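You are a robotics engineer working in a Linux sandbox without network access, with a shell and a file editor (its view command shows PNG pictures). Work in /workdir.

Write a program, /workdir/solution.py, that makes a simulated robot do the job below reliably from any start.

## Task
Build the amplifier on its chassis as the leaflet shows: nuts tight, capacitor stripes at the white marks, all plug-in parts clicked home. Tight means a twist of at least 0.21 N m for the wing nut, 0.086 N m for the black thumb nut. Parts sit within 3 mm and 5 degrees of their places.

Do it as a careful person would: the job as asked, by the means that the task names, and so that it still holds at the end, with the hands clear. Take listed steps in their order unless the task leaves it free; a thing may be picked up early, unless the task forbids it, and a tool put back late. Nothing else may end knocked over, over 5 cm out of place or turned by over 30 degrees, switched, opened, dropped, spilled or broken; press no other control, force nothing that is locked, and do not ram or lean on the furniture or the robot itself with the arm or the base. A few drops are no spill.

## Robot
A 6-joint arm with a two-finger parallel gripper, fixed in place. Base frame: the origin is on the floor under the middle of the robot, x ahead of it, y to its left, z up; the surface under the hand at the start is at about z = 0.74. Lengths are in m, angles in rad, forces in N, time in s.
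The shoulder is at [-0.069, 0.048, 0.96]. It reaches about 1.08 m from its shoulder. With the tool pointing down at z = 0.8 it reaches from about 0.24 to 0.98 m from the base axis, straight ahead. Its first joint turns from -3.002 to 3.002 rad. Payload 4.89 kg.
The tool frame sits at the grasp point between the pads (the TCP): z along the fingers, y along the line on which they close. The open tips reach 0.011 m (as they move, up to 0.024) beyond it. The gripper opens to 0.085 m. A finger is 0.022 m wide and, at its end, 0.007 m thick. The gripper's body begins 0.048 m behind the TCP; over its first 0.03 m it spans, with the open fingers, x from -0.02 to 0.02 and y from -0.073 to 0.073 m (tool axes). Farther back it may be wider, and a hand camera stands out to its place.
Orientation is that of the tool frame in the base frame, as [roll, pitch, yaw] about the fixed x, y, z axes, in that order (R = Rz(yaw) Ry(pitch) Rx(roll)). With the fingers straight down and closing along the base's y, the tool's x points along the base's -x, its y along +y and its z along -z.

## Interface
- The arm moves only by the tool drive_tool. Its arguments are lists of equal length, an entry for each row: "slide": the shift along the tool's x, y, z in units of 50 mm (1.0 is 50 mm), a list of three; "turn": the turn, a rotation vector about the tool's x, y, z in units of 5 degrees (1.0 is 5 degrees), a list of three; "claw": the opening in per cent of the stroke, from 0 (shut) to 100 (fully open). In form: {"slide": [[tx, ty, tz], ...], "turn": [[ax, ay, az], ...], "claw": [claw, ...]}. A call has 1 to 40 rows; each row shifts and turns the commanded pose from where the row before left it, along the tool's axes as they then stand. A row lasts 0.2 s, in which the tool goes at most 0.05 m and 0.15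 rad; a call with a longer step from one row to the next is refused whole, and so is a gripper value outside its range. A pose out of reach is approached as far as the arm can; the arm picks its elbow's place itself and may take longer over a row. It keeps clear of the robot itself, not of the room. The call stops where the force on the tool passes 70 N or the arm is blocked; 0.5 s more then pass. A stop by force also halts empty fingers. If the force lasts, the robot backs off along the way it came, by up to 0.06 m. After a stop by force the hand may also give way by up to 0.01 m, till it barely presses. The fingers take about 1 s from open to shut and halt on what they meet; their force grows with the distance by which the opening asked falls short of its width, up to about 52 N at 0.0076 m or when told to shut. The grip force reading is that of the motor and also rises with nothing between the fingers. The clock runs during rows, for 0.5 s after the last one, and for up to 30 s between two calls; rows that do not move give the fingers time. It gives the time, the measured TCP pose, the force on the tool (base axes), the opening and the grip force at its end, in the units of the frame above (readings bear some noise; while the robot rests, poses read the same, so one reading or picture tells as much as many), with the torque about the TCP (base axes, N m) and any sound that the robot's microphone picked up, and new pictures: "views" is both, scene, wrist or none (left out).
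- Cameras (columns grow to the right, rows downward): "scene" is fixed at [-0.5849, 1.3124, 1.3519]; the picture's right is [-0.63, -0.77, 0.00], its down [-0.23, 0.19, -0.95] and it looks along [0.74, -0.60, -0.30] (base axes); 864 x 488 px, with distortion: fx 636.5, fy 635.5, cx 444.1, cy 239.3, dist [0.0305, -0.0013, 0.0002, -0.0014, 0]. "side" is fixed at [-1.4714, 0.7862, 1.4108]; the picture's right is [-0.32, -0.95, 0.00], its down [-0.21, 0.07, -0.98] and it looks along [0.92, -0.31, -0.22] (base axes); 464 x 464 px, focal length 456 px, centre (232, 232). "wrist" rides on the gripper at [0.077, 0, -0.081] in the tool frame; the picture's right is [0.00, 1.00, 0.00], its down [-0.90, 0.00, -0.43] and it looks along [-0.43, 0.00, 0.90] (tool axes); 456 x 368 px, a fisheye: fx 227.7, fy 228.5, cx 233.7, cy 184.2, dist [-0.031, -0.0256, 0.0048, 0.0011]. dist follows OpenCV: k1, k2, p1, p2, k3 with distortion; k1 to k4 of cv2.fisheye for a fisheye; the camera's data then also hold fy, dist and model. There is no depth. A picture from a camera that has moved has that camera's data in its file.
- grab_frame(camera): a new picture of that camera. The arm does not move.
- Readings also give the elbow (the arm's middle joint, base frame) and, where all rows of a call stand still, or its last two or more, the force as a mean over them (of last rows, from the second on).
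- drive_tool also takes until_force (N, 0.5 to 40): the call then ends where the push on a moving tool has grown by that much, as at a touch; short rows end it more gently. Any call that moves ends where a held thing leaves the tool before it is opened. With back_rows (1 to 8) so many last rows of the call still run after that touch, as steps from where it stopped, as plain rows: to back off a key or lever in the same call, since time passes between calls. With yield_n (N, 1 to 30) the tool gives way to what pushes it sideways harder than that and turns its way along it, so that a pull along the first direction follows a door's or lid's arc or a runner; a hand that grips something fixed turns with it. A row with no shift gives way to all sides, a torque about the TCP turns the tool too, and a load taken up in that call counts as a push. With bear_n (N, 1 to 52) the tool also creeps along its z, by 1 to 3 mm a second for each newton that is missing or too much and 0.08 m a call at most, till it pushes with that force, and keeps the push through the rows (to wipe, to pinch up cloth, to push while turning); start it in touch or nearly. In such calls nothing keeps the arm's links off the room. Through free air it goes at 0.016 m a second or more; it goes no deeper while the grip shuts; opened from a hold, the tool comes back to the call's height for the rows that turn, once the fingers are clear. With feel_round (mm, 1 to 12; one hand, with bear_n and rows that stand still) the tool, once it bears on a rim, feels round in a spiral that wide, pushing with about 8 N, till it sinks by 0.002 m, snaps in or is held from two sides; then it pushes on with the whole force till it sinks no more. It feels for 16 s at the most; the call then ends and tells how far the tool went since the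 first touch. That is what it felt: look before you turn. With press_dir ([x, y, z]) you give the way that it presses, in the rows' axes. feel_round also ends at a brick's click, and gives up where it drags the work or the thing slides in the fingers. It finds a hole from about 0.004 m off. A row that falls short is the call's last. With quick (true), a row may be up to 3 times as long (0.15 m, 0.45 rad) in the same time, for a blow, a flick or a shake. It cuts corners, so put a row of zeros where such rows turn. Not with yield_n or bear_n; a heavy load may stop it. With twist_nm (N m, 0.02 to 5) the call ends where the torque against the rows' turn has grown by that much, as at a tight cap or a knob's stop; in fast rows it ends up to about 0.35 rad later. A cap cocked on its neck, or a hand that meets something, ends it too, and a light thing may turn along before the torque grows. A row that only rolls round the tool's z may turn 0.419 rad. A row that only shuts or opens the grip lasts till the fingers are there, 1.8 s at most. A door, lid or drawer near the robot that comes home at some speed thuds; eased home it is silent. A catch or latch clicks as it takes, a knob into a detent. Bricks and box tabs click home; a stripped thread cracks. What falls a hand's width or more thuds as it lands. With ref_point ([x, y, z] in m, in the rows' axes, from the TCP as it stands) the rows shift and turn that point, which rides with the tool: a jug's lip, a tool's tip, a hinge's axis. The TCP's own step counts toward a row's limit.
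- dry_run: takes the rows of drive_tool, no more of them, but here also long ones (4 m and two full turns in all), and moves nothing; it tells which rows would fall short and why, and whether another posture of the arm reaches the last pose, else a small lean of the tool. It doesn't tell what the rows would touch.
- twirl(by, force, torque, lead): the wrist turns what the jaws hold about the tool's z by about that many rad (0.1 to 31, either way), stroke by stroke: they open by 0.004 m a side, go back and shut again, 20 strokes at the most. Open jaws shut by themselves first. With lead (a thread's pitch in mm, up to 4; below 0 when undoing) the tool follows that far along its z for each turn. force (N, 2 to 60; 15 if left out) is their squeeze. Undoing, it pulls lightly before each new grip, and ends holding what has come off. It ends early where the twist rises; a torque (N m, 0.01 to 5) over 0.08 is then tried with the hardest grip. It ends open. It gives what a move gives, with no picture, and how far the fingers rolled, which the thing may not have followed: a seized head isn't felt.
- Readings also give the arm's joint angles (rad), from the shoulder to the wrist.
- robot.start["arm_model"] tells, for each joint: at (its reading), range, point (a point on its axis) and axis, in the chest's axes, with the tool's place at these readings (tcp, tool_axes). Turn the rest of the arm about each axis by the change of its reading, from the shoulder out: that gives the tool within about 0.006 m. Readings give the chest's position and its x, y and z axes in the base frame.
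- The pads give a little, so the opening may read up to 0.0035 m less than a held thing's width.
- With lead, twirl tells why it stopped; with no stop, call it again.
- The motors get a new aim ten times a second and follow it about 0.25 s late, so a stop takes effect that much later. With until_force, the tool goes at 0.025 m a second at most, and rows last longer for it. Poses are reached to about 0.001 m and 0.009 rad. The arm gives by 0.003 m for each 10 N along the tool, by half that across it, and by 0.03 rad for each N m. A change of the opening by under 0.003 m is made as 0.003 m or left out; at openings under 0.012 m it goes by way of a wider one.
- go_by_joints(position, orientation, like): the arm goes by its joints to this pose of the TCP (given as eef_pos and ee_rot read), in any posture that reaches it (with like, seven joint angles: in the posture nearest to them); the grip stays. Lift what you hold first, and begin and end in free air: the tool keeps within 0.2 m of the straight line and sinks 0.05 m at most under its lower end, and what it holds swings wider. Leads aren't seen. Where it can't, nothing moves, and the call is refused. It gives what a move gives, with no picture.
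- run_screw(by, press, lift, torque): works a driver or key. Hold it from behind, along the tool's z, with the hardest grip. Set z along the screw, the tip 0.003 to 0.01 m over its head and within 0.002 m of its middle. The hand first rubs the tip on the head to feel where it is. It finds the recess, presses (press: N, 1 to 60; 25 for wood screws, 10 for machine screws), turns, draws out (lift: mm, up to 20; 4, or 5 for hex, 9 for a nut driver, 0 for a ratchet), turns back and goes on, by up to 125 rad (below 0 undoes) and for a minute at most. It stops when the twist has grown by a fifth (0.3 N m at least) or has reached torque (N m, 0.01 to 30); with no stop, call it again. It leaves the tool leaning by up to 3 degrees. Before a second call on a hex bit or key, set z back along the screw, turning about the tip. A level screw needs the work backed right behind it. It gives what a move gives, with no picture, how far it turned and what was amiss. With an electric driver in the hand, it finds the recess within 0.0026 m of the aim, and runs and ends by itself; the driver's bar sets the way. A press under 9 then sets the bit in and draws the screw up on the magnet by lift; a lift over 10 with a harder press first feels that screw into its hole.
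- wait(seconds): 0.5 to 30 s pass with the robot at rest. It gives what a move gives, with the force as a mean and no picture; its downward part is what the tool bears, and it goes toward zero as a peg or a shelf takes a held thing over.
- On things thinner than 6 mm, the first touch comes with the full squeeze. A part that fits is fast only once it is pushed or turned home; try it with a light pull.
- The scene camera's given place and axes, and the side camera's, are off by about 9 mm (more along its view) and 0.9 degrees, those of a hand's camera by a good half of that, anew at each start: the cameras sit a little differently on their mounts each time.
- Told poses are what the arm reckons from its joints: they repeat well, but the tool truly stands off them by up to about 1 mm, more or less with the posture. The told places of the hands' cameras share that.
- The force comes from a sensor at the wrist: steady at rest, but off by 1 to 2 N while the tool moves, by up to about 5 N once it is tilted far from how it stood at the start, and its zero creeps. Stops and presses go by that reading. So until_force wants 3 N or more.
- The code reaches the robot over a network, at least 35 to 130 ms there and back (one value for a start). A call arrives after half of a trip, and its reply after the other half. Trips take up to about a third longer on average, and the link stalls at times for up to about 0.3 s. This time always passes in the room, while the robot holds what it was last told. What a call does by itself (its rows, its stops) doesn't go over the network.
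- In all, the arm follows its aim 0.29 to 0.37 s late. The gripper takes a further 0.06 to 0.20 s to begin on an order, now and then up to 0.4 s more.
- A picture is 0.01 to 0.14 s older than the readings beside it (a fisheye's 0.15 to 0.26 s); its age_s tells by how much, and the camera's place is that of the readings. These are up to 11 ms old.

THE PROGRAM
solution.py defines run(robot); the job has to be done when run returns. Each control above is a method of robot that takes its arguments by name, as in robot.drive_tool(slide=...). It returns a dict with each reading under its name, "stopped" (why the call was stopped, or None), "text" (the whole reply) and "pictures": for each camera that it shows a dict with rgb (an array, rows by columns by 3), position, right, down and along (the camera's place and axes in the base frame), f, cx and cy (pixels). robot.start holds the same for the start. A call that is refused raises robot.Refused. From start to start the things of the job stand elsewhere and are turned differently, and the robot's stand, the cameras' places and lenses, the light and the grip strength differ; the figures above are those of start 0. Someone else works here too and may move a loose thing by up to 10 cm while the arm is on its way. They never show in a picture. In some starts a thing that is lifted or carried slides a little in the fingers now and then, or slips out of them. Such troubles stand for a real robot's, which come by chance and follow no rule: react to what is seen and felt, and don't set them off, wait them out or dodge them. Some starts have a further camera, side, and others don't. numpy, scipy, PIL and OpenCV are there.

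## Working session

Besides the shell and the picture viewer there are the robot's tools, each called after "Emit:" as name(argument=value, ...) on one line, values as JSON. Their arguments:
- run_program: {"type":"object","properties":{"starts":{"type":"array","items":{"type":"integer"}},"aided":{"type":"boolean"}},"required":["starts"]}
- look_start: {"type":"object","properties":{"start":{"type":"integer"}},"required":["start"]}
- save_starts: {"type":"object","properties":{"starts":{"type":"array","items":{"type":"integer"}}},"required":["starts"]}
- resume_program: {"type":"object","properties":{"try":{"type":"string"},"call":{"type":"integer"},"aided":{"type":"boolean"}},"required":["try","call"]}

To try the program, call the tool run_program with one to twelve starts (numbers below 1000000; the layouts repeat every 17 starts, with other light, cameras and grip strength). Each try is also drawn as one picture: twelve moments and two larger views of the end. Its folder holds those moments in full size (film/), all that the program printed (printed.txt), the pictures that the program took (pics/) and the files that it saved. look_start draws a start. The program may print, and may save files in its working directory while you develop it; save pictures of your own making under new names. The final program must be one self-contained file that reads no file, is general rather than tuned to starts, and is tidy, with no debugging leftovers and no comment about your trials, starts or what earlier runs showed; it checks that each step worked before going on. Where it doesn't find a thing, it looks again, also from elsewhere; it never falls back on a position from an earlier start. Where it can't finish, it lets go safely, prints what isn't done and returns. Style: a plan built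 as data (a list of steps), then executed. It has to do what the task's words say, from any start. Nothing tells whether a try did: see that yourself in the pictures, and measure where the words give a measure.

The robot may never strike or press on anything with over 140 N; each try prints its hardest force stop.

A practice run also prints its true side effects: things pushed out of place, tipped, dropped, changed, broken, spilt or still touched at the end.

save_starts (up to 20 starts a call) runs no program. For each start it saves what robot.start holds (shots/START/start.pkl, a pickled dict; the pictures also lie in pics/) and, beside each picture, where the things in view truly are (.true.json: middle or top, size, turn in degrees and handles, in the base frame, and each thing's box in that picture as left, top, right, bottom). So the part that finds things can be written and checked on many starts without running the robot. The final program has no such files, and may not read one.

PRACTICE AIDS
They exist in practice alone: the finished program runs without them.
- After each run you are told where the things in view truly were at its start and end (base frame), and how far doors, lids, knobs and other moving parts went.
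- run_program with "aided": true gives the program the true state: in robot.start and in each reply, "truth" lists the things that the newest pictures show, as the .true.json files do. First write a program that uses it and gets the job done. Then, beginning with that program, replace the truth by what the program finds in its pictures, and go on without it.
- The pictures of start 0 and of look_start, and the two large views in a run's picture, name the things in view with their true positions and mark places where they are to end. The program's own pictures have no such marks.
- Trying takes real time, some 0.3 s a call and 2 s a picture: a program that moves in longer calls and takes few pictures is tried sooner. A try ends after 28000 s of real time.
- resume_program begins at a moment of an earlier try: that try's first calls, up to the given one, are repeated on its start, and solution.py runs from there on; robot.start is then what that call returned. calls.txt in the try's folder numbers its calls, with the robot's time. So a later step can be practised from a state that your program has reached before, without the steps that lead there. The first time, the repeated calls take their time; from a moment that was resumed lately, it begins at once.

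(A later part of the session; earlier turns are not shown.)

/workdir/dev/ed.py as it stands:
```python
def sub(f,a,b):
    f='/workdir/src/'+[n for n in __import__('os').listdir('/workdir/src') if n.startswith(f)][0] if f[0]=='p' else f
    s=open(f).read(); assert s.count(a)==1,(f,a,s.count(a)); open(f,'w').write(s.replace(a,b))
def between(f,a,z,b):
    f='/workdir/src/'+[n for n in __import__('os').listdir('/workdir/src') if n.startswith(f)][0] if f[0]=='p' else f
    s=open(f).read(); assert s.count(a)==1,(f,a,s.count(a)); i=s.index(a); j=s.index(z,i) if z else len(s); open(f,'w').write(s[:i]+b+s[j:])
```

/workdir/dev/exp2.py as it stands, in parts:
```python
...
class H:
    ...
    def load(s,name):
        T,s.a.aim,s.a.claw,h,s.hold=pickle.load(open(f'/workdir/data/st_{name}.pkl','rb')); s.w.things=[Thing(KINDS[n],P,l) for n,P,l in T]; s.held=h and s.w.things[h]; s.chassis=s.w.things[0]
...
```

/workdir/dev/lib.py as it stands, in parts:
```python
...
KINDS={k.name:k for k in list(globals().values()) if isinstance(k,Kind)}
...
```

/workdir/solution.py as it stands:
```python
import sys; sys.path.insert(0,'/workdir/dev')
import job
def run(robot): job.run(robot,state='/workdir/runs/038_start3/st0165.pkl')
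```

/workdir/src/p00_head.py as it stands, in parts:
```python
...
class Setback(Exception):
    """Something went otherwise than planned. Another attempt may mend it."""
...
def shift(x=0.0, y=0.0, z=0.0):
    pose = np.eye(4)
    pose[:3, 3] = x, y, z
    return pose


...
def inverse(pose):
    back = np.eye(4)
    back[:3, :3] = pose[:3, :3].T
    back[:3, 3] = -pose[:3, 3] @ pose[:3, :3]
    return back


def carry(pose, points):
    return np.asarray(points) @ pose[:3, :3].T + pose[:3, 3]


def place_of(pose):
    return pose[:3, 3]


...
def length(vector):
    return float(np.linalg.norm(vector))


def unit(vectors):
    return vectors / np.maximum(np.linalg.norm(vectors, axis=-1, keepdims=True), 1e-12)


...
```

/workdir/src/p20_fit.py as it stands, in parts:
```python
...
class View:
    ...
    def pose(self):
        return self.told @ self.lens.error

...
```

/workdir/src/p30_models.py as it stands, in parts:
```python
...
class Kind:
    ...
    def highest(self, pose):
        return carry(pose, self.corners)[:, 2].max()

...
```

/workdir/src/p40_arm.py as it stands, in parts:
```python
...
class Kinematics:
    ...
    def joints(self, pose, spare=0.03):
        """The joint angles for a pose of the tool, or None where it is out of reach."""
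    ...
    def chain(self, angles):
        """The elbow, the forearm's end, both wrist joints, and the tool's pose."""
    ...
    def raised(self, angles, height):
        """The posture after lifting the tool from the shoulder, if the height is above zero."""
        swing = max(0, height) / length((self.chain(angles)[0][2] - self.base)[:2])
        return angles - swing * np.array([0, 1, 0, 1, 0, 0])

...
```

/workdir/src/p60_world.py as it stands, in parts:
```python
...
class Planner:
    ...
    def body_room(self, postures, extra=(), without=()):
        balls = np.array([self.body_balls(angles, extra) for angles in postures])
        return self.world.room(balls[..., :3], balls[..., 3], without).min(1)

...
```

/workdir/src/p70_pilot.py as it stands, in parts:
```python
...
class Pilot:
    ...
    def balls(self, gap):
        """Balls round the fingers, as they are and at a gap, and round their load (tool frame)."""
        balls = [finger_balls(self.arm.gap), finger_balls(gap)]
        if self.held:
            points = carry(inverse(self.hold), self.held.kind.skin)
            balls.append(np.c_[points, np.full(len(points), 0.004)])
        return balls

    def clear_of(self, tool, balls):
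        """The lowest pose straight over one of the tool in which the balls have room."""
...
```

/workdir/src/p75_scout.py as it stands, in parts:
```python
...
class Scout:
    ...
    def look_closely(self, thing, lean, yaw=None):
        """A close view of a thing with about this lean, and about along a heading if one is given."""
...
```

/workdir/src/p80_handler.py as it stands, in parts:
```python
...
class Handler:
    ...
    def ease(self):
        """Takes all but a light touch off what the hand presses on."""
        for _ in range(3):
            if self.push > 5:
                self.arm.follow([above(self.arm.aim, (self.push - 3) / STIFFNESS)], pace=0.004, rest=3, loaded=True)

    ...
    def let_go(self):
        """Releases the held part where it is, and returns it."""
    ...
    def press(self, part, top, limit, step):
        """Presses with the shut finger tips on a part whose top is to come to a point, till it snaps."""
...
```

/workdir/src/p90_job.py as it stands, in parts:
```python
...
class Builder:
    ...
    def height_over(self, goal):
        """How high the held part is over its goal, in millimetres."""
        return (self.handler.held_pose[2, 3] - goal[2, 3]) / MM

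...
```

View /workdir/runs/039_start3/final.png

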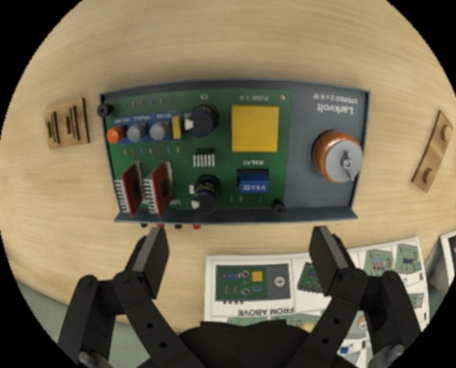

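```bash
cd /workdir; cat src/p50*.py src/p20*.py
```

```text
# ---------------------------------------------------------------- telling paints apart

def likelihoods(view, colours):
    """The log-likelihood of every paint (last axis) for a view's colours, over an unknown one's."""
    result = np.empty(colours.shape[:-1] + (len(COLOURS),), np.float32)
    burnt_out = (colours * view.tint > 247) @ [1, 2, 4]
    for pattern in np.unique(burnt_out):
        where = burnt_out == pattern
        some, doubt = colours[where], np.diag([4.5 + 14 * (pattern >> k & 1) for k in range(3)]) ** 2
        for k, colour in enumerate(0.9 * COLOURS):
            cover = 0.27 ** 2 * np.outer(colour, colour) + GLOSS[k] ** 2 + doubt
            misfit = (((some - colour) @ np.linalg.inv(cover)) * (some - colour)).sum(-1)
            result[where, k] = 13 - 4.5 * np.log1p(misfit / 6) - 0.5 * np.linalg.slogdet(cover)[1]
    return result


def likeliest_paints(view):
    """For every pixel its paint's number; -1 for an unknown one, HAND where nothing shows."""
    if view.paints is None:
        odds = likelihoods(view, view.image())
        view.paints = np.where(odds.max(-1) > -0.5, odds.argmax(-1), -1)
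        view.paints[view.paints == HAND] = BLACK
        bench = cv2.morphologyEx(np.uint8(view.paints == BENCH), cv2.MORPH_OPEN, np.ones((3, 3)))
        _, labels, stats, _ = cv2.connectedComponentsWithStats(bench, connectivity=4)
        view.paints[(view.paints == BENCH) & ((stats[labels, cv2.CC_STAT_AREA] < 1500) | (bench == 0))] = -1
        pixels = np.mgrid[:odds.shape[1], :odds.shape[0]].T
        fingers = trace([(finger_solids(view.gap), view.tool)], view.eye,
                        view.rays(pixels[::2, ::2].reshape(-1, 2)))[1] == HAND
        fingers = cv2.resize(np.uint8(fingers.reshape(pixels[::2, ::2].shape[:2])), odds.shape[1::-1])
        view.paints[~view.shows(pixels) | (cv2.dilate(fingers, np.ones((19, 19))) > 0)] = HAND
    return view.paints


def paints_at(view, points):
    paints = likeliest_paints(view)
    pixels = np.clip(np.rint(view.pixels(points)).astype(int), 0, np.array(paints.shape[::-1]) - 1)
    return paints[pixels[..., 1], pixels[..., 0]]


def paint_numbers(names):
    return [PAINT_NAMES.index(name) for name in names.split()]


# ---------------------------------------------------------------- recognising parts

class Window:
    """The pixels of a view around a point, in which a thing of some radius is sought."""

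    def __init__(self, view, point, radius, reach, around=()):
        self.view = view
        per_metre = view.focal[0] / length(point - view.eye)
        self.step = max(0.8, radius * per_metre / (18 if radius < 0.1 else 36))
        self.reach = int(reach * per_metre / self.step + 1)
        half = int(1.1 * radius * per_metre / self.step + 4) + self.reach
        pixels = view.pixels(point) + self.step * np.mgrid[-half:half + 1, -half:half + 1].T
        inner = (slice(self.reach, -self.reach),) * 2
        ways = view.rays(pixels)
        self.ways = ways[inner]
        hand = (finger_solids(view.gap), view.tool)
        behind = trace([hand, *around], view.eye, ways.reshape(-1, 3))[1].reshape(ways.shape[:2])
        shown = view.shows(pixels, 2) & (cv2.dilate(np.uint8(behind == HAND), np.ones((3, 3))) == 0)
        odds = likelihoods(view, view.sample(pixels, 1 if self.step < 2 else 2))
        self.paints = 1 / (1 + np.exp(np.maximum(odds.max(-1, keepdims=True), 0) - odds - 2))
        self.ground = np.maximum(np.take_along_axis(self.paints, behind[..., None], -1)[..., 0],
                                 self.paints[..., [BENCH, WOOD]].max(-1))
        self.paints[~shown], self.ground[~shown] = 0.4, 0.7
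        self.bare = np.float32(behind == BENCH)

    def match(self, kind, pose):
        """How alike the kind looks here, from 0 to 1, and the pose slid to where it does most."""
        depth, paint, _, _ = trace([(kind.solids, pose)], self.view.eye, self.ways.reshape(-1, 3))
        paint = np.where(np.isfinite(depth), paint, -1).reshape(self.ways.shape[:2])
        body = np.uint8(paint >= 0)
        if not body.any():
            return 0.0, pose

        def mean(picture, mask):
            return cv2.matchTemplate(np.ascontiguousarray(picture), np.float32(mask / mask.sum()),
                                     cv2.TM_CCORR)

        masks = {k: paint == k for k in np.unique(paint) if k >= 0}
        weights = {k: mask.sum() ** 0.6 for k, mask in masks.items()}
        inside = sum(weights[k] * mean(self.paints[..., k], mask) for k, mask in masks.items())
        own = self.paints[..., list(masks)].max(-1)
        outside = mean(np.maximum(self.ground * (1 - 0.6 * own * self.bare), 0.6 * (1 - own)),
                       cv2.dilate(body, np.ones((7, 7))) > body)
        scores = inside / sum(weights.values()) * outside
        cell = np.array(np.unravel_index(scores.argmax(), scores.shape))
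        middle = kind.middle_at(pose)
        there = self.view.pixels(middle) + (cell[::-1] - self.reach) * self.step
        return float(scores.max()), shift(*self.view.on_level(there, middle[2]) - middle) @ pose


def orientations(kind, stances):
    """A kind's orientations on a level, as far as they look different."""
    for stance in stances:
        twins = kind.twins if abs(stance[2, 2]) > 0.9 else 1 + kind.two_ended
        for yaw in np.arange(0, 360 / twins, 15):
            yield turn(yaw * DEG * Z) @ stance


def recognise(views, kind, point, level, reach, around=(), stances=None):
    """The score and pose of a kind that rests on a level, about where the first view sees a point.

    The first view proposes poses, and all views judge them.
    """
    view = views[0]
    window = Window(view, point, kind.radius, reach, around)
    found = []
    for orientation in orientations(kind, stances or kind.stances):
        height = kind.middle_at(kind.resting(orientation, point, level))[2]
        place = view.on_level(view.pixels(point), height)
        found.append(window.match(kind, kind.resting(orientation, place, level)))
    found.sort(key=lambda match: -match[0])
    others = [Window(other, kind.middle_at(found[0][1]), 1.2 * kind.radius, 2 * MM, around)
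              for other in views[1:]]
    return max(((np.mean([score] + [other.match(kind, pose)[0] for other in others]), pose)
                for score, pose in found[:12]), key=lambda match: match[0])


def best_views(views, point, count):
    """The nearest views that show a point well."""
    ring = point + 0.012 * np.array([X, -X, Y, -Y])
    good = [view for view in views if (paints_at(view, ring) != HAND).all()]
    return sorted(good, key=lambda view: length(view.eye - point))[:count]


def patches(view, kind, level):
    """The middles of a view's patches that have a kind's colours and could be of its size."""
    mask = np.isin(likeliest_paints(view), paint_numbers(kind.colours))
    _, _, stats, centres = cv2.connectedComponentsWithStats(np.uint8(mask))
    for (*_, wide, high, area), centre in zip(stats[1:], centres[1:]):
        point = view.on_level(centre, level + kind.middle[2])
        far = length(point - view.eye)
        across = 2 * kind.radius * view.focal[0] / far
        if (view.eye[2] - level > 0.6 * far and area > max(6, 0.04 * across ** 2)
                and max(wide, high) < 1.4 * across + 4):
            yield point


def sightings(views, kind, level, wanted, around=()):
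    """Scores and poses, best first, of what looks like a kind at the points that are wanted."""
    tried, found = [], []
    for point, view in sorted(((point, view) for view in views for point in patches(view, kind, level)
                               if wanted(point)), key=lambda pair: length(pair[0] - pair[1].eye)):
        if all(length((point - other)[:2]) > 0.7 * kind.radius + 0.004 for other in tried):
            tried.append(point)
            judges = [view] + [other for other in best_views(views, point, 3) if other is not view]
            found.append(recognise(judges[:3], kind, point, level, 0.5 * kind.radius, around))
    return sorted(found, key=lambda match: -match[0])


# ---------------------------------------------------------------- big things, seen from above

def level_cells(frame, low, high, pitch):
    xs, ys = (np.arange(a, b, pitch) for a, b in zip(low, high))
    return carry(frame, np.stack([*np.meshgrid(xs, ys), np.zeros((len(ys), len(xs)))], -1))


def best_oblong(filled, bare, pitch, half, yaws, open_back=False):
    """The score, cell and yaw of the oblong that is best filled and has a bare rim round it."""
    reach = int((length(half) + 0.03) / pitch)
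    offsets = np.mgrid[-reach:reach + 1, -reach:reach + 1].T * pitch
    found = []
    for yaw in yaws:
        local = offsets @ turn(yaw * Z)[:2, :2]
        beyond = (np.abs(local) - half).max(-1)
        rim = (beyond > 0.003) & (beyond < 0.025) & (local[..., 1] < (half[1] if open_back else 1))
        inside, rim = np.float32((beyond < 0) / (beyond < 0).sum()), np.float32(rim / rim.sum())
        score = (cv2.filter2D(np.float32(filled), -1, inside - rim)
                 * np.minimum(1, 2 * cv2.filter2D(np.float32(bare), -1, rim)))
        found.append((score.max(), np.unravel_index(score.argmax(), score.shape), yaw))
    return max(found)


def chassis_guess(view):
    """Where a view shows a blue-grey oblong of the chassis's size with wood round it, or None."""
    cells = level_cells(shift(*view.eye[:2], BENCH_HEIGHT + 0.012), (-0.65, -0.65), (0.65, 0.65), 0.005)
    paints = paints_at(view, cells)
    score, cell, yaw = best_oblong(np.isin(paints, paint_numbers('chassis grey steel navy blue fins')),
                                   paints == BENCH, 0.005, (0.162, 0.082), np.arange(60) * 3 * DEG)
    return shift(*cells[cell][:2], BENCH_HEIGHT) @ turn(yaw * Z) if score > 0.45 else None


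def fit_chassis(view, guess):
    stages = ((4, 5), (3, 4), (2, 3))
    return max((fit_pose([view], CHASSIS.solids, guess @ turn(yaw * Z), (0.03, 0.03) + ON_LEVEL[2:],
                         (), stages) for yaw in (0, math.pi)), key=lambda fit: fit[1])


class Relief:
    """How high unknown things may stand on the bench: all space that no view shows to be empty."""

    LOW, HIGH, PITCH = np.array([-0.85, -0.5]), np.array([0.9, 0.65]), 0.005

    def __init__(self, views, frame):
        self.frame = frame
        self.cells = level_cells(frame, self.LOW, self.HIGH, self.PITCH)
        paints = np.array([paints_at(view, self.cells) for view in views])
        seen, bare = (paints != HAND).sum(0), (paints == BENCH).sum(0)
        self.bare = bare > 0.2 * seen
        wide = cv2.morphologyEx(np.uint8(self.bare), cv2.MORPH_OPEN, np.ones((9, 9)))
        self.bench = cv2.fillConvexPoly(0 * wide, cv2.convexHull(cv2.findNonZero(wide)), 1) > 0
        covered = np.uint8(self.bench & ~self.bare & (seen > 1))
        standing = cv2.morphologyEx(covered, cv2.MORPH_OPEN, np.ones((3, 3))) > 0
        self.heights = np.zeros(standing.shape, np.float32)
        for height in np.arange(0.01, 0.31, 0.01):
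            self.heights[standing] = height
            paints = np.array([paints_at(view, self.cells[standing] + height * Z) for view in views])
            standing[standing] = (paints == BENCH).sum(0) < np.clip((paints != HAND).sum(0) / 3, 1, 2)

    def leaflet(self):
        """The pose of the leaflet that stands behind the frame's origin, or None."""
        behind = np.abs(carry(inverse(self.frame), self.cells)[..., 0]) < 0.45
        score, cell, yaw = best_oblong((self.heights > 0) & behind, self.bare, self.PITCH,
                                       (0.212, 0.07), np.arange(-40, 41, 1.5) * DEG, open_back=True)
        pose = self.frame @ turn(yaw * Z)
        pose[:3, 3] = self.cells[cell]
        return pose @ shift(0, -0.07, 0) if score > 0.65 else None

    def leave_out(self, kind, pose, margin):
        """Forgets what stands where a thing with its own model does, down to what it rests on."""
        corners = np.int32(np.rint(self.index(carry(pose, kind.corners))))
        mask = cv2.fillConvexPoly(np.zeros(self.heights.shape, np.uint8), cv2.convexHull(corners), 1)
        near = cv2.dilate(mask, np.ones((2 * int(margin / self.PITCH) + 1,) * 2)) > 0
        self.heights[near] = np.minimum(self.heights[near], max(0, kind.lowest(pose) - self.frame[2, 3] - 0.003))

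    def index(self, points):
        return (carry(inverse(self.frame), points)[..., :2] - self.LOW) / self.PITCH

    def at(self, picture, points):
        cells = np.clip(np.rint(self.index(points)).astype(int), 0, np.array(picture.shape[::-1]) - 1)
        return picture[cells[..., 1], cells[..., 0]]
# ---------------------------------------------------------------- pictures

class Lens:
    """What all pictures of the hand camera share: its told place on the tool, and its error."""

    def __init__(self):
        self.told_in_tool, self.readings = CAMERA_IN_TOOL, 0
        self.error = np.eye(4)
        self.blur = 0.8

    def note(self, tool, told):
        """Averages the told place over the readings, which are noisy."""
        self.readings += 1
        offset = as_six(inverse(tool @ self.told_in_tool) @ told)
        self.told_in_tool = self.told_in_tool @ nudge(offset / self.readings)


class View:
    """A picture of the hand camera."""

    def __init__(self, picture, lens, gap):
        self.lens, self.gap = lens, gap
        self.raw = np.asarray(picture['rgb'])
        self.focal = np.array([picture['f'], picture.get('fy', picture['f'])])
        self.centre = np.array([picture['cx'], picture['cy']])
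        self.bend = np.r_[np.asarray(picture['dist'])[3::-1], 1.0]
        axes = np.array([picture[name] for name in ('right', 'down', 'along')], float).T
        self.told = shift(*picture['position'])
        self.told[:3, :3] = Rotation.from_matrix(axes).as_matrix()
        self.tint = self.bench_colour() / COLOURS[BENCH]
        self.images, self.paints = {}, None

    def bench_colour(self):
        """How the lit wood of the bench comes out in this picture."""
        colours = cv2.blur(self.raw, (3, 3))[:260:3, ::3].reshape(-1, 3) + 1.0
        red, green, blue = colours.T
        wood = colours[(red > 60) & (np.abs(green / red - 0.85) < 0.13)
                       & (np.abs(blue / green - 0.76) < 0.16)]
        if len(wood) < 100:
            return COLOURS[BENCH]
        return np.median(wood[wood[:, 0] > 0.9 * np.median(wood[:, 0])], axis=0)

    @property
    def pose(self):
        return self.told @ self.lens.error

    @property
    def tool(self):
        return self.told @ inverse(self.lens.told_in_tool)

    @property
    def eye(self):
        return place_of(self.pose)

    def image(self, scale=1):
        """The picture in neutral light, smoothed for reading it at every scale-th pixel."""
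        if scale not in self.images:
            sigma = math.hypot(0.45, 0.8 * math.sqrt(scale ** 2 - 1))
            self.images[scale] = cv2.GaussianBlur(np.float32(self.raw / self.tint), (0, 0), sigma)
        return self.images[scale]

    def project(self, local):
        radius = np.hypot(local[..., 0], local[..., 1])
        angle = np.arctan2(radius, local[..., 2])
        bent = angle * np.polyval(self.bend, np.minimum(angle, 1.4) ** 2) / np.maximum(radius, 1e-9)
        return self.centre + self.focal * local[..., :2] * bent[..., None]

    def pixels(self, points):
        return self.project(carry(inverse(self.pose), points))

    def rays(self, pixels):
        flat = (pixels - self.centre) / self.focal
        bent = angle = np.maximum(np.linalg.norm(flat, axis=-1, keepdims=True), 1e-9)
        for _ in range(6):
            angle = bent / np.polyval(self.bend, np.minimum(angle, 1.4) ** 2)
        return np.concatenate([flat / bent * np.sin(angle), np.cos(angle)], -1) @ self.pose[:3, :3].T

    def on_level(self, pixels, height):
        ways = self.rays(np.asarray(pixels, float))
        return self.eye + ways * (height - self.eye[2]) / np.minimum(ways[..., 2:], -1e-3)

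    def shows(self, pixels, margin=5):
        """Which pixels lie in the lens's circle and clear of the gripper's body."""
        rows, columns = self.raw.shape[:2]
        u, v = pixels[..., 0], pixels[..., 1]
        aside = np.abs(u - self.centre[0])
        return ((np.minimum(u, v) > margin) & (u < columns - margin) & (v < rows - 45 - margin)
                & (np.linalg.norm(pixels - self.centre, axis=-1) < 0.96 * self.focal[0] - margin)
                & ((v < 268 - margin) | (aside < 1050 * self.gap - 5)))

    def sample(self, pixels, scale=1):
        grid = pixels.astype(np.float32)
        return cv2.remap(self.image(scale), grid[..., 0], grid[..., 1], cv2.INTER_CUBIC,
                         borderMode=cv2.BORDER_REPLICATE)


# ---------------------------------------------------------------- fitting models to pictures

TAPS = np.arange(-3.0, 3.1)
FINE_TAPS = np.arange(-4.75, 4.8, 0.5)
GRAIN = 3.0


def shaded(paint, normal):
    return COLOURS[paint] * (0.68 + 0.32 * np.maximum(normal[..., 2:], 0))


class Edges:
    """How well a view bears out a model's edges, for each shift across each of them.

    The colours across an edge are taken as a Gaussian process around the model's colours, which
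    lets every face vary in shade and gloss. The evidence is its odds against an arbitrary picture.
    """

    def __init__(self, view, solids, pose, around=(), scale=1, reach=3, spacing=3.5, spread=1):
        self.view = view
        eye = view.eye
        step = spacing * scale * length(place_of(pose) - eye) / view.focal[0]
        found = [s.edges(carry(inverse(pose), eye), step) for s in solids if s.sharp]
        points, ways = np.vstack([f[0] for f in found]), np.vstack([f[1] for f in found])
        self.step, self.all_points = step, points
        world = carry(pose, points)
        pixels = view.pixels(world)
        along = view.pixels(carry(pose, points + ways * MM)) - pixels
        across = unit(along) @ [[0, 1], [-1, 0]]
        scene = [(solids, pose), (finger_solids(view.gap), view.tool), *around]
        far = np.linalg.norm(world - eye, axis=1)
        keep = np.flatnonzero(view.shows(pixels) & (np.linalg.norm(along, axis=1) * far > 0.07))
        keep = keep[trace(scene, eye, unit(world[keep] - eye))[0] > far[keep] - 0.3 * MM]
        taps = pixels[keep, None] + across[keep, None] * FINE_TAPS[:, None] * scale
        _, paint, face, normal = trace(scene, eye, view.rays(taps.reshape(-1, 2)))
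        paint, face = paint.reshape(-1, len(FINE_TAPS)), face.reshape(-1, len(FINE_TAPS))
        colour = shaded(paint, normal.reshape(*paint.shape, 3))
        half = len(FINE_TAPS) // 2
        good = (face[:, half - 1] != face[:, half]) & ~(paint[:, 3:-3] == HAND).any(1)
        self.kept = keep = keep[good]
        self.points, self.pixels, self.across = points[keep], pixels[keep], across[keep]
        self.shifts = np.arange(-reach, reach + 0.1, 0.5) * scale
        self.scale = scale
        self.evidence = np.zeros((0, len(self.shifts)))
        if len(keep):
            self.evidence = self.weigh(colour[good], paint[good], face[good], reach, spread)

    def weigh(self, colour, paint, face, reach, spread):
        blur = np.exp(-0.5 * ((TAPS[:, None] - FINE_TAPS) / (self.view.lens.blur * spread)) ** 2)
        blur /= blur.sum(1, keepdims=True)
        apart = np.abs(FINE_TAPS[:, None] - FINE_TAPS)
        alike = (face[:, :, None] == face[:, None, :]) * np.exp(-0.5 * (apart / 12) ** 2)
        size = 3 * len(TAPS)
        cover = np.eye(size) * GRAIN ** 2 + np.kron(blur @ alike @ blur.T, np.eye(3) * 7 ** 2)
        for change in (0.3 * colour, np.repeat(GLOSS[paint][..., None], 3, -1)):
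            effect = np.einsum('tf,nfc->ntcf', blur, change).reshape(len(colour), size, -1)
            cover += effect @ alike @ effect.transpose(0, 2, 1)
        anything = np.eye(size) * GRAIN ** 2 + np.kron(blur @ np.exp(-apart / 25) @ blur.T,
                                                       55 ** 2 + np.eye(3) * 22 ** 2)
        offsets = np.arange(TAPS[0] - reach, TAPS[-1] + reach + 0.1, 0.5) * self.scale
        line = self.view.sample(self.pixels[:, None] + self.across[:, None] * offsets[:, None],
                                self.scale)
        windows = np.arange(len(self.shifts))[:, None] + 2 * np.arange(len(TAPS))
        seen = line[:, windows].reshape(len(colour), len(self.shifts), size)

        def likelihood(error, covariance):
            misfit = ((error @ np.linalg.inv(covariance)) * error).sum(-1)
            return (-0.5 * (8 + size) * np.log1p(misfit / 8)
                    - 0.5 * np.linalg.slogdet(covariance)[1][..., None])

        expected = (blur @ colour).reshape(len(colour), 1, size)
        return (likelihood(seen - expected, cover)
                - likelihood(seen - np.tile(0.7 * COLOURS[BENCH], len(TAPS)), anything))

    def support(self, shifts):
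        """The bounded evidence of every edge point at these shifts (points along the last axis)."""
        index = np.rint((shifts - self.shifts[0]) / (0.5 * self.scale)).astype(int)
        index = np.clip(index, 0, len(self.shifts) - 1)
        return np.tanh(self.evidence / 8)[np.arange(len(self.evidence)), index]

    def score(self):
        return float(self.support(np.zeros(len(self.evidence))).sum() / (len(self.evidence) + 3))

    def best_slide(self):
        """The shift of the whole model in the picture that fits best, and its score."""
        steps = self.shifts[::2]
        slides = np.array([s for s in itertools.product(steps, steps) if length(s) <= steps[-1]])
        scores = self.support(slides @ self.across.T).sum(1) / (len(self.evidence) + 3)
        return slides[scores.argmax()], float(scores.max())

    def matches(self, predicted, slack):
        """The likeliest shift of each edge point near the predicted one, and its weight."""
        rows = np.arange(len(self.evidence))
        pull = 0.5 * ((self.shifts - predicted[:, None]) / (slack * self.scale)) ** 2
        best = np.clip((self.evidence - pull).argmax(1), 1, len(self.shifts) - 2)
        before, peak, after = (self.evidence[rows, best + k] for k in (-1, 0, 1))
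        bend = np.maximum(2 * peak - before - after, 1e-6)
        within = np.clip((after - before) / (2 * bend), -1, 1)
        weight = bend / (bend + 1.5) / (1 + np.exp(-np.clip(peak / 2, -20, 20)))
        return self.shifts[best] + within * 0.5 * self.scale, weight * (np.abs(within) < 1)

    def predicted(self, camera_from_model):
        moved = self.view.project(carry(camera_from_model, self.points)) - self.pixels
        return (moved * self.across).sum(1)


def settle(edge_sets, poses_for, leeway, values=None):
    """The values for which poses_for(values), one pose of the model in each view's camera frame,
    fits the edges best. leeway is how far each value is expected to lie from zero."""
    leeway = np.asarray(leeway, float)
    values = np.zeros(len(leeway)) if values is None else values

    def predict(trial):
        return [e.predicted(pose) for e, pose in zip(edge_sets, poses_for(trial))]

    scale = np.concatenate([np.full(len(e.points), e.scale) for e in edge_sets])
    base = np.concatenate(predict(values))
    slopes = np.array([(np.concatenate(predict(values + 1e-5 * axis)) - base) / 1e-5
                       for axis in np.eye(len(values))]).T / scale[:, None]
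    for slack in (2.0, 1.2, 0.8, 0.5, 0.4, 0.4):
        predicted = predict(values)
        found = [e.matches(p, slack) for e, p in zip(edge_sets, predicted)]
        error = (np.concatenate([f[0] for f in found]) - np.concatenate(predicted)) / scale
        weight = np.concatenate([f[1] for f in found]) / (1 + (error / slack) ** 2) / 0.6 ** 2
        normal = slopes.T @ (slopes * weight[:, None]) + np.diag(leeway ** -2)
        values = values + np.linalg.solve(normal, slopes.T @ (weight * error) - values / leeway ** 2)
    return values


def moved(pose, values, pivot, axes=np.eye(3)):
    """The pose, shifted and turned about a point by six values along some axes."""
    return shift(*axes @ values[:3]) @ turned_about(pose, pivot, axes @ values[3:])


def middle_of(solids):
    corners = np.vstack([solid.corners for solid in solids])
    return (corners.min(0) + corners.max(0)) / 2


ON_LEVEL = (0.01, 0.01, 1e-6, 1e-6, 1e-6, 0.3)
COARSE_TO_FINE = ((2, 3), (1, 3), (1, 2))
WIDE_TO_FINE = ((3, 4), *COARSE_TO_FINE)


def fit_pose(views, solids, pose, leeway=ON_LEVEL, around=(), stages=COARSE_TO_FINE, axes=np.eye(3)):
    """The pose near the given one that fits the views best, and its score from -1 to 1."""
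    pivot, values = carry(pose, middle_of(solids)), np.zeros(6)

    def poses_for(trial):
        return [inverse(view.pose) @ moved(pose, trial, pivot, axes) for view in views]

    for scale, reach in stages:
        edges = [Edges(view, solids, moved(pose, values, pivot, axes), around, scale, reach)
                 for view in views]
        values = settle(edges, poses_for, leeway, values)
    support = np.concatenate([e.support(e.predicted(p)) for e, p in zip(edges, poses_for(values))])
    return moved(pose, values, pivot, axes), float(support.sum() / (len(support) + 3))


def slid_into_place(view, solids, pose, around=(), scale=2, reach=5):
    """The pose after the level shift that fits the view best, and its score."""
    slide, score = Edges(view, solids, pose, around, scale, reach, spacing=2.5).best_slide()
    middle = carry(pose, middle_of(solids))
    return shift(*view.on_level(view.pixels(middle) + slide, middle[2]) - middle) @ pose, score


def fit_lens(lens, sightings):
    """Finds where the camera truly sits from (views, solids, pose) of things that stand still.

    Returns the things' poses.
    """
    poses = [pose for _, _, pose in sightings]
    leeway = [0.005] * 3 + [0.02] * 3 + [0.01, 0.01, 0.005, 1e-6, 1e-6, 0.1] * len(poses)
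    pairs = [(k, view) for k, (views, _, _) in enumerate(sightings) for view in views]
    for scale, reach in ((2, 4), (1.5, 3), (1, 3), (1, 2)):
        def things(trial):
            return [moved(pose, trial[6 * k + 6:6 * k + 12], place_of(pose))
                    for k, pose in enumerate(poses)]

        def poses_for(trial):
            placed, error = things(trial), lens.error @ nudge(trial[:6])
            return [inverse(view.told @ error) @ placed[k] for k, view in pairs]

        values = settle([Edges(view, sightings[k][1], poses[k], (), scale, reach, spacing=5)
                         for k, view in pairs], poses_for, leeway)
        poses, lens.error = things(values), lens.error @ nudge(values[:6])
    return poses
```

```bash
cd /workdir; cat dev/lib.py; ls runs/039_start3 | grep -v jpg | head -40; sed -n '1466,1478p' runs/039_start3/calls.txt | cut -c1-200
```

```text
"""loads the source parts into one namespace"""
import glob as _g, pickle, sys, os, time, json
for _f in sorted(_g.glob('/workdir/src/p*.py')):
    exec(compile(open(_f).read(),_f,'exec'))
np.set_printoptions(precision=4,suppress=True,linewidth=170)
def loadv(f,lens,gap=0.085):
    d=pickle.load(open(f,'rb')); v=View(d['pic'],lens,d.get('gap',gap)); v.d=d; v.name=os.path.basename(f)[:-4]; return v
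def grid(T,k):
    T=list(T); h=max(t.shape[0] for t in T); w=max(t.shape[1] for t in T)
    T=[np.pad(t,((0,h-t.shape[0]),(0,w-t.shape[1]),(0,0))) for t in T]
    while len(T)%k: T.append(T[0]*0)
    return np.vstack([np.hstack(T[i:i+k]) for i in range(0,len(T),k)])
def overlay(v,solids,pose,around=(),size=420,gamma=.75,box=None,label=None,dots=True):
    e=Edges(v,solids,pose,around,spacing=1.3)
    px=e.pixels if len(e.pixels) else v.pixels(place_of(pose))[None]
    c=(px.min(0)+px.max(0))/2; h=(px.max(0)-px.min(0)).max()/2+10
    if box is not None: c,h=box
    k=size/(2*h); M=np.array([[k,0,size/2-k*c[0]],[0,k,size/2-k*c[1]]])
    im=cv2.warpAffine(v.raw[...,::-1].copy(),M,(size,size),flags=cv2.INTER_CUBIC)
    im=(255*(im/255.)**gamma).astype(np.uint8)
    if len(e.pixels) and dots:
        s=e.support(np.zeros(len(e.pixels)))
        for p,q in zip(e.pixels,s):
            cv2.circle(im,tuple(int(a) for a in np.rint((M@np.r_[p,1])*8)),6,(0,255,0) if q>.2 else (0,255,255) if q>-.2 else (255,0,255),-1,cv2.LINE_AA,3)
    cv2.putText(im,f'{label or getattr(v,"name","")} {e.score():.2f}',(3,14),0,.5,(255,255,255),1,cv2.LINE_AA)
    return im
def save(name,im): cv2.imwrite(f'/workdir/pics/{name}.png',im)
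def fitdims(build,dims,views,pose,lens,fixed=(),cam=False,posedof=(1,1,0,0,0,1),iters=((2,4),(1,3),(1,2),(1,2)),perview=0.0003,around=(),sig=2.0):
    """dims: dict of mm values. Fits dims, pose and optionally the mount."""
    names=[k for k in dims if k not in fixed]; dims=dict(dims); nv=len(views); off=np.zeros((nv,3))
    for scale,reach in iters:
        S=build(**dims); E=[];J=[]
        pert=[build(**{**dims,k:dims[k]+1e-4}) for k in names]
        for vi,v in enumerate(views):
            P=shift(*off[vi])@pose
            e=Edges(v,S,P,around,scale=scale,reach=reach,spacing=3.137); 
            if not len(e.points): continue
            C=inverse(v.pose)@P; eye=carry(inverse(P),v.eye); cols=[]
            for Sp in pert:
                pts=np.vstack([s.edges(eye,e.step)[0] for s in Sp if s.sharp])
                if len(pts)!=len(e.all_points): cols.append(np.zeros(len(e.points))); continue
                cols.append(((v.project(carry(C,pts[e.kept]))-e.pixels)*e.across).sum(1)/1e-4)
            for a in np.eye(6): cols.append(e.predicted(inverse(v.pose)@turned_about(shift(*a[:3]*1e-6)@P,place_of(P),a[3:]*1e-6))/1e-6)
            for a in np.eye(6): cols.append(e.predicted(inverse(v.pose@nudge(a*1e-6))@P)/1e-6)
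            B=np.zeros((len(e.points),3*nv))
            for k in range(3): B[:,3*vi+k]=cols[len(names)+k]
            E.append(e); J.append(np.c_[np.array(cols).T,B])
        lee=np.r_[np.full(len(names),sig),np.array(posedof)*[.01,.01,.01,.1,.1,.1]+1e-9,(np.array([.005]*3+[.02]*3) if cam else np.full(6,1e-9)),np.full(3*nv,perview+1e-9)]
        x=np.zeros(len(lee)); JJ=np.vstack(J); x0=np.r_[np.zeros(len(names)+12),off.ravel()]
        for slack in (2,1.2,.8,.5,.4,.4):
            F=[e.matches(j@x,slack) for e,j in zip(E,J)]
            r=(np.concatenate([f[0] for f in F])-JJ@x); w=np.concatenate([f[1] for f in F])/(1+(r/slack/scale)**2)/(.6*scale)**2
            N=JJ.T@(JJ*w[:,None])+np.diag(lee**-2.); x=x+np.linalg.solve(N,JJ.T@(w*r)-(x+x0)/lee**2)
        n=len(names)
        for k,d in zip(names,x): dims[k]+=d
        pose=turned_about(shift(*x[n:n+3])@pose,place_of(pose)+x[n:n+3],x[n+3:n+6]); lens.error=lens.error@nudge(x[n+6:n+12]); off+=x[n+12:].reshape(-1,3)
    sd=np.sqrt(np.diag(np.linalg.inv(N)))
    print('rms',np.sqrt((w*r*r).sum()/w.sum()).round(3),'score',np.mean([e.score() for e in E]).round(2),'pose',as_six(pose),'mount',as_six(lens.error),'off sd mm',off.std(0)*1000)
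    print(', '.join(f'{k}={dims[k]:.2f}'+(f'(±{s:.1f})' if s>.15 else '') for k,s in zip(names,sd)))
    return dims,pose,off
def ortho(v,pose,hx,hy,res,z=0):
    Xg,Yg=np.meshgrid(np.arange(-hx,hx,res),-np.arange(-hy,hy,res)-res*0)
    m=v.pixels(carry(pose,np.stack([Xg,Yg,Xg*0+z],-1))).astype(np.float32)
    return cv2.remap(v.raw[...,::-1].copy(),m[...,0],m[...,1],cv2.INTER_CUBIC)
def G(d): return type('o',(),d)
def loadp(f,lens,gap=0.085):
    d=json.load(open(f[:-4]+'.json')); d['rgb']=cv2.imread(f)[...,::-1].copy(); v=View(d,lens,gap); v.name=f.split('/')[-3][-7:]+'/'+f.split('/')[-1][:3]; return v
def survey(s):
    r=f'/workdir/data/{s}/'; lens=Lens(); C,lens.error=pickle.load(open(r+'cal.pkl','rb'))
    return C,[loadv(f,lens) for f in sorted(_g.glob(r+'sv*.pkl'))],[loadv(f,lens) for f in sorted(_g.glob(r+'cal?.pkl'))],pickle.load(open(r+'truth.pkl','rb'))
TRUE={'rubber pad':PAD,'ring transformer':RING,'clamp disc':DISC,'green main board':BOARD,'wing nut':WING_NUT,'black thumb nut':THUMB_NUT,'yellow fuse cover':COVER,'blue relay':RELAY,'striped capacitor':CAPACITOR,'red amplifier card':CARD,'blue control board':CONTROL,'grey ribbed knob':GREY_KNOB,'orange ribbed knob':ORANGE_KNOB,'white ceramic fuse':FUSE}
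KINDS={k.name:k for k in list(globals().values()) if isinstance(k,Kind)}
def world_of(s):
    "world from the truth-seeded poses"
    C,V,K,truth=survey(s); V=V+K[:1]; w=World(); R=Relief(V,C); w.things=[Thing(CHASSIS,C,True),Thing(LEAFLET,R.leaflet())]
    w.things+=[Thing(KINDS[n],P) for n,P in pickle.load(open('/workdir/dev/poses.pkl','rb'))[s] if n!='disc rest']
    F=sightings(V,CARD_RACK,.74,lambda p:length(p-carry(C,[.24,-.05,0]))<.06); w.things.append(Thing(CARD_RACK,F[0][1]))
    for t in w.things: R.leave_out(t.kind,t.pose,.012 if t.kind not in (PAD,DISC) else .02)
    w.take_relief(R); return w,C
def kin(s=0): return Kinematics(pickle.load(open(f'/workdir/shots/{s}/start.pkl','rb')))
def render(v,scene,c,h,size=420):
    k=2*h/size; px=c+k*(np.mgrid[:size,:size].T-size/2)
    _,paint,face,normal=trace([*scene,(finger_solids(v.gap),v.tool)],v.eye,v.rays(px.reshape(-1,2)))
    im=(shaded(paint,normal)*(.85+.15*normal[:,:1])).reshape(size,size,3)[...,::-1]
    real=cv2.remap(v.raw[...,::-1].copy(),px[...,0].astype('f'),px[...,1].astype('f'),cv2.INTER_CUBIC)
    g=lambda a:(255*(np.clip(a,0,255)/255.)**.75).astype(np.uint8)
    return g(real),g(im)
def closeset(s):
    r=f'/workdir/data/c{s}/'; lens=Lens(); lens.error,T,frame,heights,bench=pickle.load(open(r+'world.pkl','rb'))
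    w=World(); w.things=[Thing(KINDS[n],P,n=='chassis',l) for n,P,l in T]
    V={i:[loadv(f,lens) for f in sorted(_g.glob(r+f'*_t{i:02d}.pkl'))] for i in range(len(T))}
    return w,V,pickle.load(open(r+'truth.pkl','rb')),[loadv(f,lens) for f in sorted(_g.glob(r+'*_sv.pkl'))]
def truth_at(truth,p,r=.012):
    t=min(truth,key=lambda t:length((np.array(t['centre'])-p)[:2])); return t if length((np.array(t['centre'])-p)[:2])<r else None
calls.txt
film
film.png
final.png
log.txt
pics
printed.txt
solution.py
st0165.pkl
st0354.pkl
st0384.pkl
st0665.pkl
st0679.pkl
st0948.pkl
st0990.pkl
st1032.pkl
st1111.pkl
st1126.pkl
st1141.pkl
st1156.pkl
st1191.pkl
st1223.pkl
st1282.pkl
st1343.pkl
st1375.pkl
st1405.pkl
st1434.pkl
st1468.pkl
st1471.pkl
st1472.pkl
st1508.pkl
views.txt
1466 2683.8 s drive_tool
1467 2685.1 s drive_tool
1468 2686.6 s drive_tool
1469 2691.1 s drive_tool
1470 2691.2 s grab_frame
1471 2695.9 s drive_tool
1472 2699.7 s drive_tool
1473 2706.8 s drive_tool
1474 2706.9 s grab_frame
1475 2710.9 s drive_tool
1476 2710.9 s grab_frame
1477 2718.3 s drive_tool
1478 2722.6 s drive_tool
```

```bash
cd /workdir; cat > dev/st.py <<'E'
from lib import *
def state(path):
    class U(pickle.Unpickler):
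        def persistent_load(s,i): return None if i=='robot' else KINDS[i]
    return U(open(path,'rb')).load()[0]
E
cat > /tmp/w.py <<'E'
import sys; sys.path.insert(0,'/workdir/dev')
from st import *
import lib
b=state('runs/039_start3/st1471.pkl')
pl=b.planner; way=Planner.way
class Stop(Exception): pass
def look_from(tool):
    p=b.pilot; balls=p.balls(STROKE); first,last=p.clear_of(p.arm.aim,balls),p.clear_of(tool,balls)
    ends=[pl.kinematics.joints(q,-.02) for q in (first,last)]; print(ends,first[:3,3],last[:3,3],pl.body_room(ends,balls))
    lower,higher=sorted((first[2,3],last[2,3]))
    for level in [lower,*(higher+np.arange(0,.4,.05))]:
        lifted=[pl.kinematics.raised(q,level-pose[2,3]) for q,pose in zip(ends,(first,last))]
        corners=[ends[0],*lifted,ends[1]]
        legs=[pl.kinematics.between(a,c,4) for a,c in zip(corners,corners[1:]) if length(a-c)>1e-6]
        print(round(level,3),[round(pl.body_room(l,balls).min()*1e3,1) for l in legs])
    raise Stop
b.pilot.look_from=look_from
t=[t for t in b.world.things if t.kind is GREY_KNOB and not t.fitted][0]
print(carry(inverse(b.scout.chassis.pose),t.middle), [carry(inverse(b.scout.chassis.pose),place_of(t.pose)) for t in b.world.things if t.kind is LEAFLET])
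try: b.scout.look_closely(t,0)
except Stop: pass
E
python /tmp/w.py
```

```text
[0.1122 0.2882 0.0074] [array([-0.1661,  0.1731, -0.    ])]
[array([-0.3847,  0.764 ,  1.0589,  1.8229,  1.5708,  0.6625]), array([-0.3797,  0.8109,  1.1349,  1.9457,  1.5708, -1.4269])] [ 0.8276 -0.1662  0.9271] [ 0.8277 -0.1621  0.8672] [0.013  0.0113]
0.867 [np.float64(-23.6)]
0.927 [np.float64(-21.3), np.float64(9.9)]
0.977 [np.float64(4.1), np.float64(-8.5), np.float64(9.9)]
1.027 [np.float64(3.1), np.float64(17.5), np.float64(9.9)]
1.077 [np.float64(3.4), np.float64(30.0), np.float64(9.9)]
1.127 [np.float64(3.3), np.float64(30.0), np.float64(9.9)]
1.177 [np.float64(3.0), np.float64(30.0), np.float64(9.9)]
1.227 [np.float64(3.4), np.float64(30.0), np.float64(9.9)]
1.277 [np.float64(3.5), np.float64(30.0), np.float64(9.9)]
```

```bash
cd /workdir; cat > /tmp/e.py <<'E'
import sys; sys.path.insert(0,'/workdir/dev')
from ed import *
between('p60','''    def way(self, start, goal''',None,'''    def lifts(self, pose, angles, height):
        """Postures over a pose: swung up from the shoulder, straight up, and up towards the robot."""
        inward = np.r_[unit(self.kinematics.base[:2] - pose[:2, 3]), 0]
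        places = [max(0, height) * (Z + slant * inward) for slant in (0, 0.6)]
        postures = [self.kinematics.joints(shift(*place) @ pose, -0.02) for place in places]
        return [self.kinematics.raised(angles, height)] + [other for other in postures if other is not None]

    def way(self, start, goal, extra, without=()):
        """Legs of tool poses from one pose in the air to another, as low as is free; or None."""
        def free(first, last):
            return self.body_room(self.kinematics.between(first, last, 4), extra, without).min() >= least

        ends = [self.kinematics.joints(pose, -0.02) for pose in (start, goal)]
        if ends[0] is None or ends[1] is None:
            return None
        least = min(0.008, *self.body_room(ends, extra, without) - 0.001)
        lower, higher = sorted((start[2, 3], goal[2, 3]))
        for level in [lower, *(higher + np.arange(0, 0.4, 0.025))]:
            lifted = [next((up for up in self.lifts(pose, end, level - pose[2, 3]) if free(end, up)), None)
                      for pose, end in zip((start, goal), ends)]
            if lifted[0] is not None and lifted[1] is not None and free(*lifted):
                corners = [ends[0], *lifted, ends[1]]
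                return [[self.kinematics.chain(q)[1] for q in self.kinematics.between(a, b)]
                        for a, b in zip(corners, corners[1:]) if length(a - b) > 1e-6]
        return None
''')
between('p90','''        snapped, height = self.handler.snapped, self.height_over(goal)''','''    def clip_in''','''        self.handler.ease()
        height = self.height_over(goal)
        if not self.handler.snapped and not 0.5 < height < step.entry + 0.5:
            raise Setback(f'the {step.kind.name} stopped {height:.1f} mm over its seat, without a click')
        part, top = self.handler.let_go(), np.r_[goal[:2, 3], step.kind.highest(goal)]
        if not self.handler.snapped and not self.handler.press(part, top, PUSH_WITH_TIPS, 0.002):
            raise Setback(f'the {step.kind.name} does not click home')

''')
E
python /tmp/e.py
cat > /tmp/w.py <<'E'
import sys; sys.path.insert(0,'/workdir/dev')
from st import *
b=state('runs/039_start3/st1471.pkl')
pl=b.planner
def look_from(tool):
    p=b.pilot; balls=p.balls(STROKE); first,last=p.clear_of(p.arm.aim,balls),p.clear_of(tool,balls)
    t0=time.time(); L=pl.way(first,last,balls); print([[place_of(x) for x in (l[0],l[-1])] for l in L],time.time()-t0)
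b.pilot.look_from=look_from
t=[t for t in b.world.things if t.kind is GREY_KNOB and not t.fitted][0]
b.scout.look_closely(t,0)
E
python /tmp/w.py
printf "import sys; sys.path.insert(0,'/workdir/dev')\nfrom job import run\n" > solution.py; free -m
```

```text
[[array([ 0.8306, -0.1674,  0.958 ]), array([ 0.8276, -0.1662,  1.0521])], [array([ 0.8248, -0.1648,  1.0518]), array([ 0.7683, -0.1384,  1.041 ])], [array([ 0.7811, -0.1436,  1.0133]), array([ 0.8277, -0.1621,  0.8672])]] 0.11112666130065918
               total        used        free      shared  buff/cache   available
Mem:            3984         400        3378          13         435        3583
Swap:              0           0           0
```

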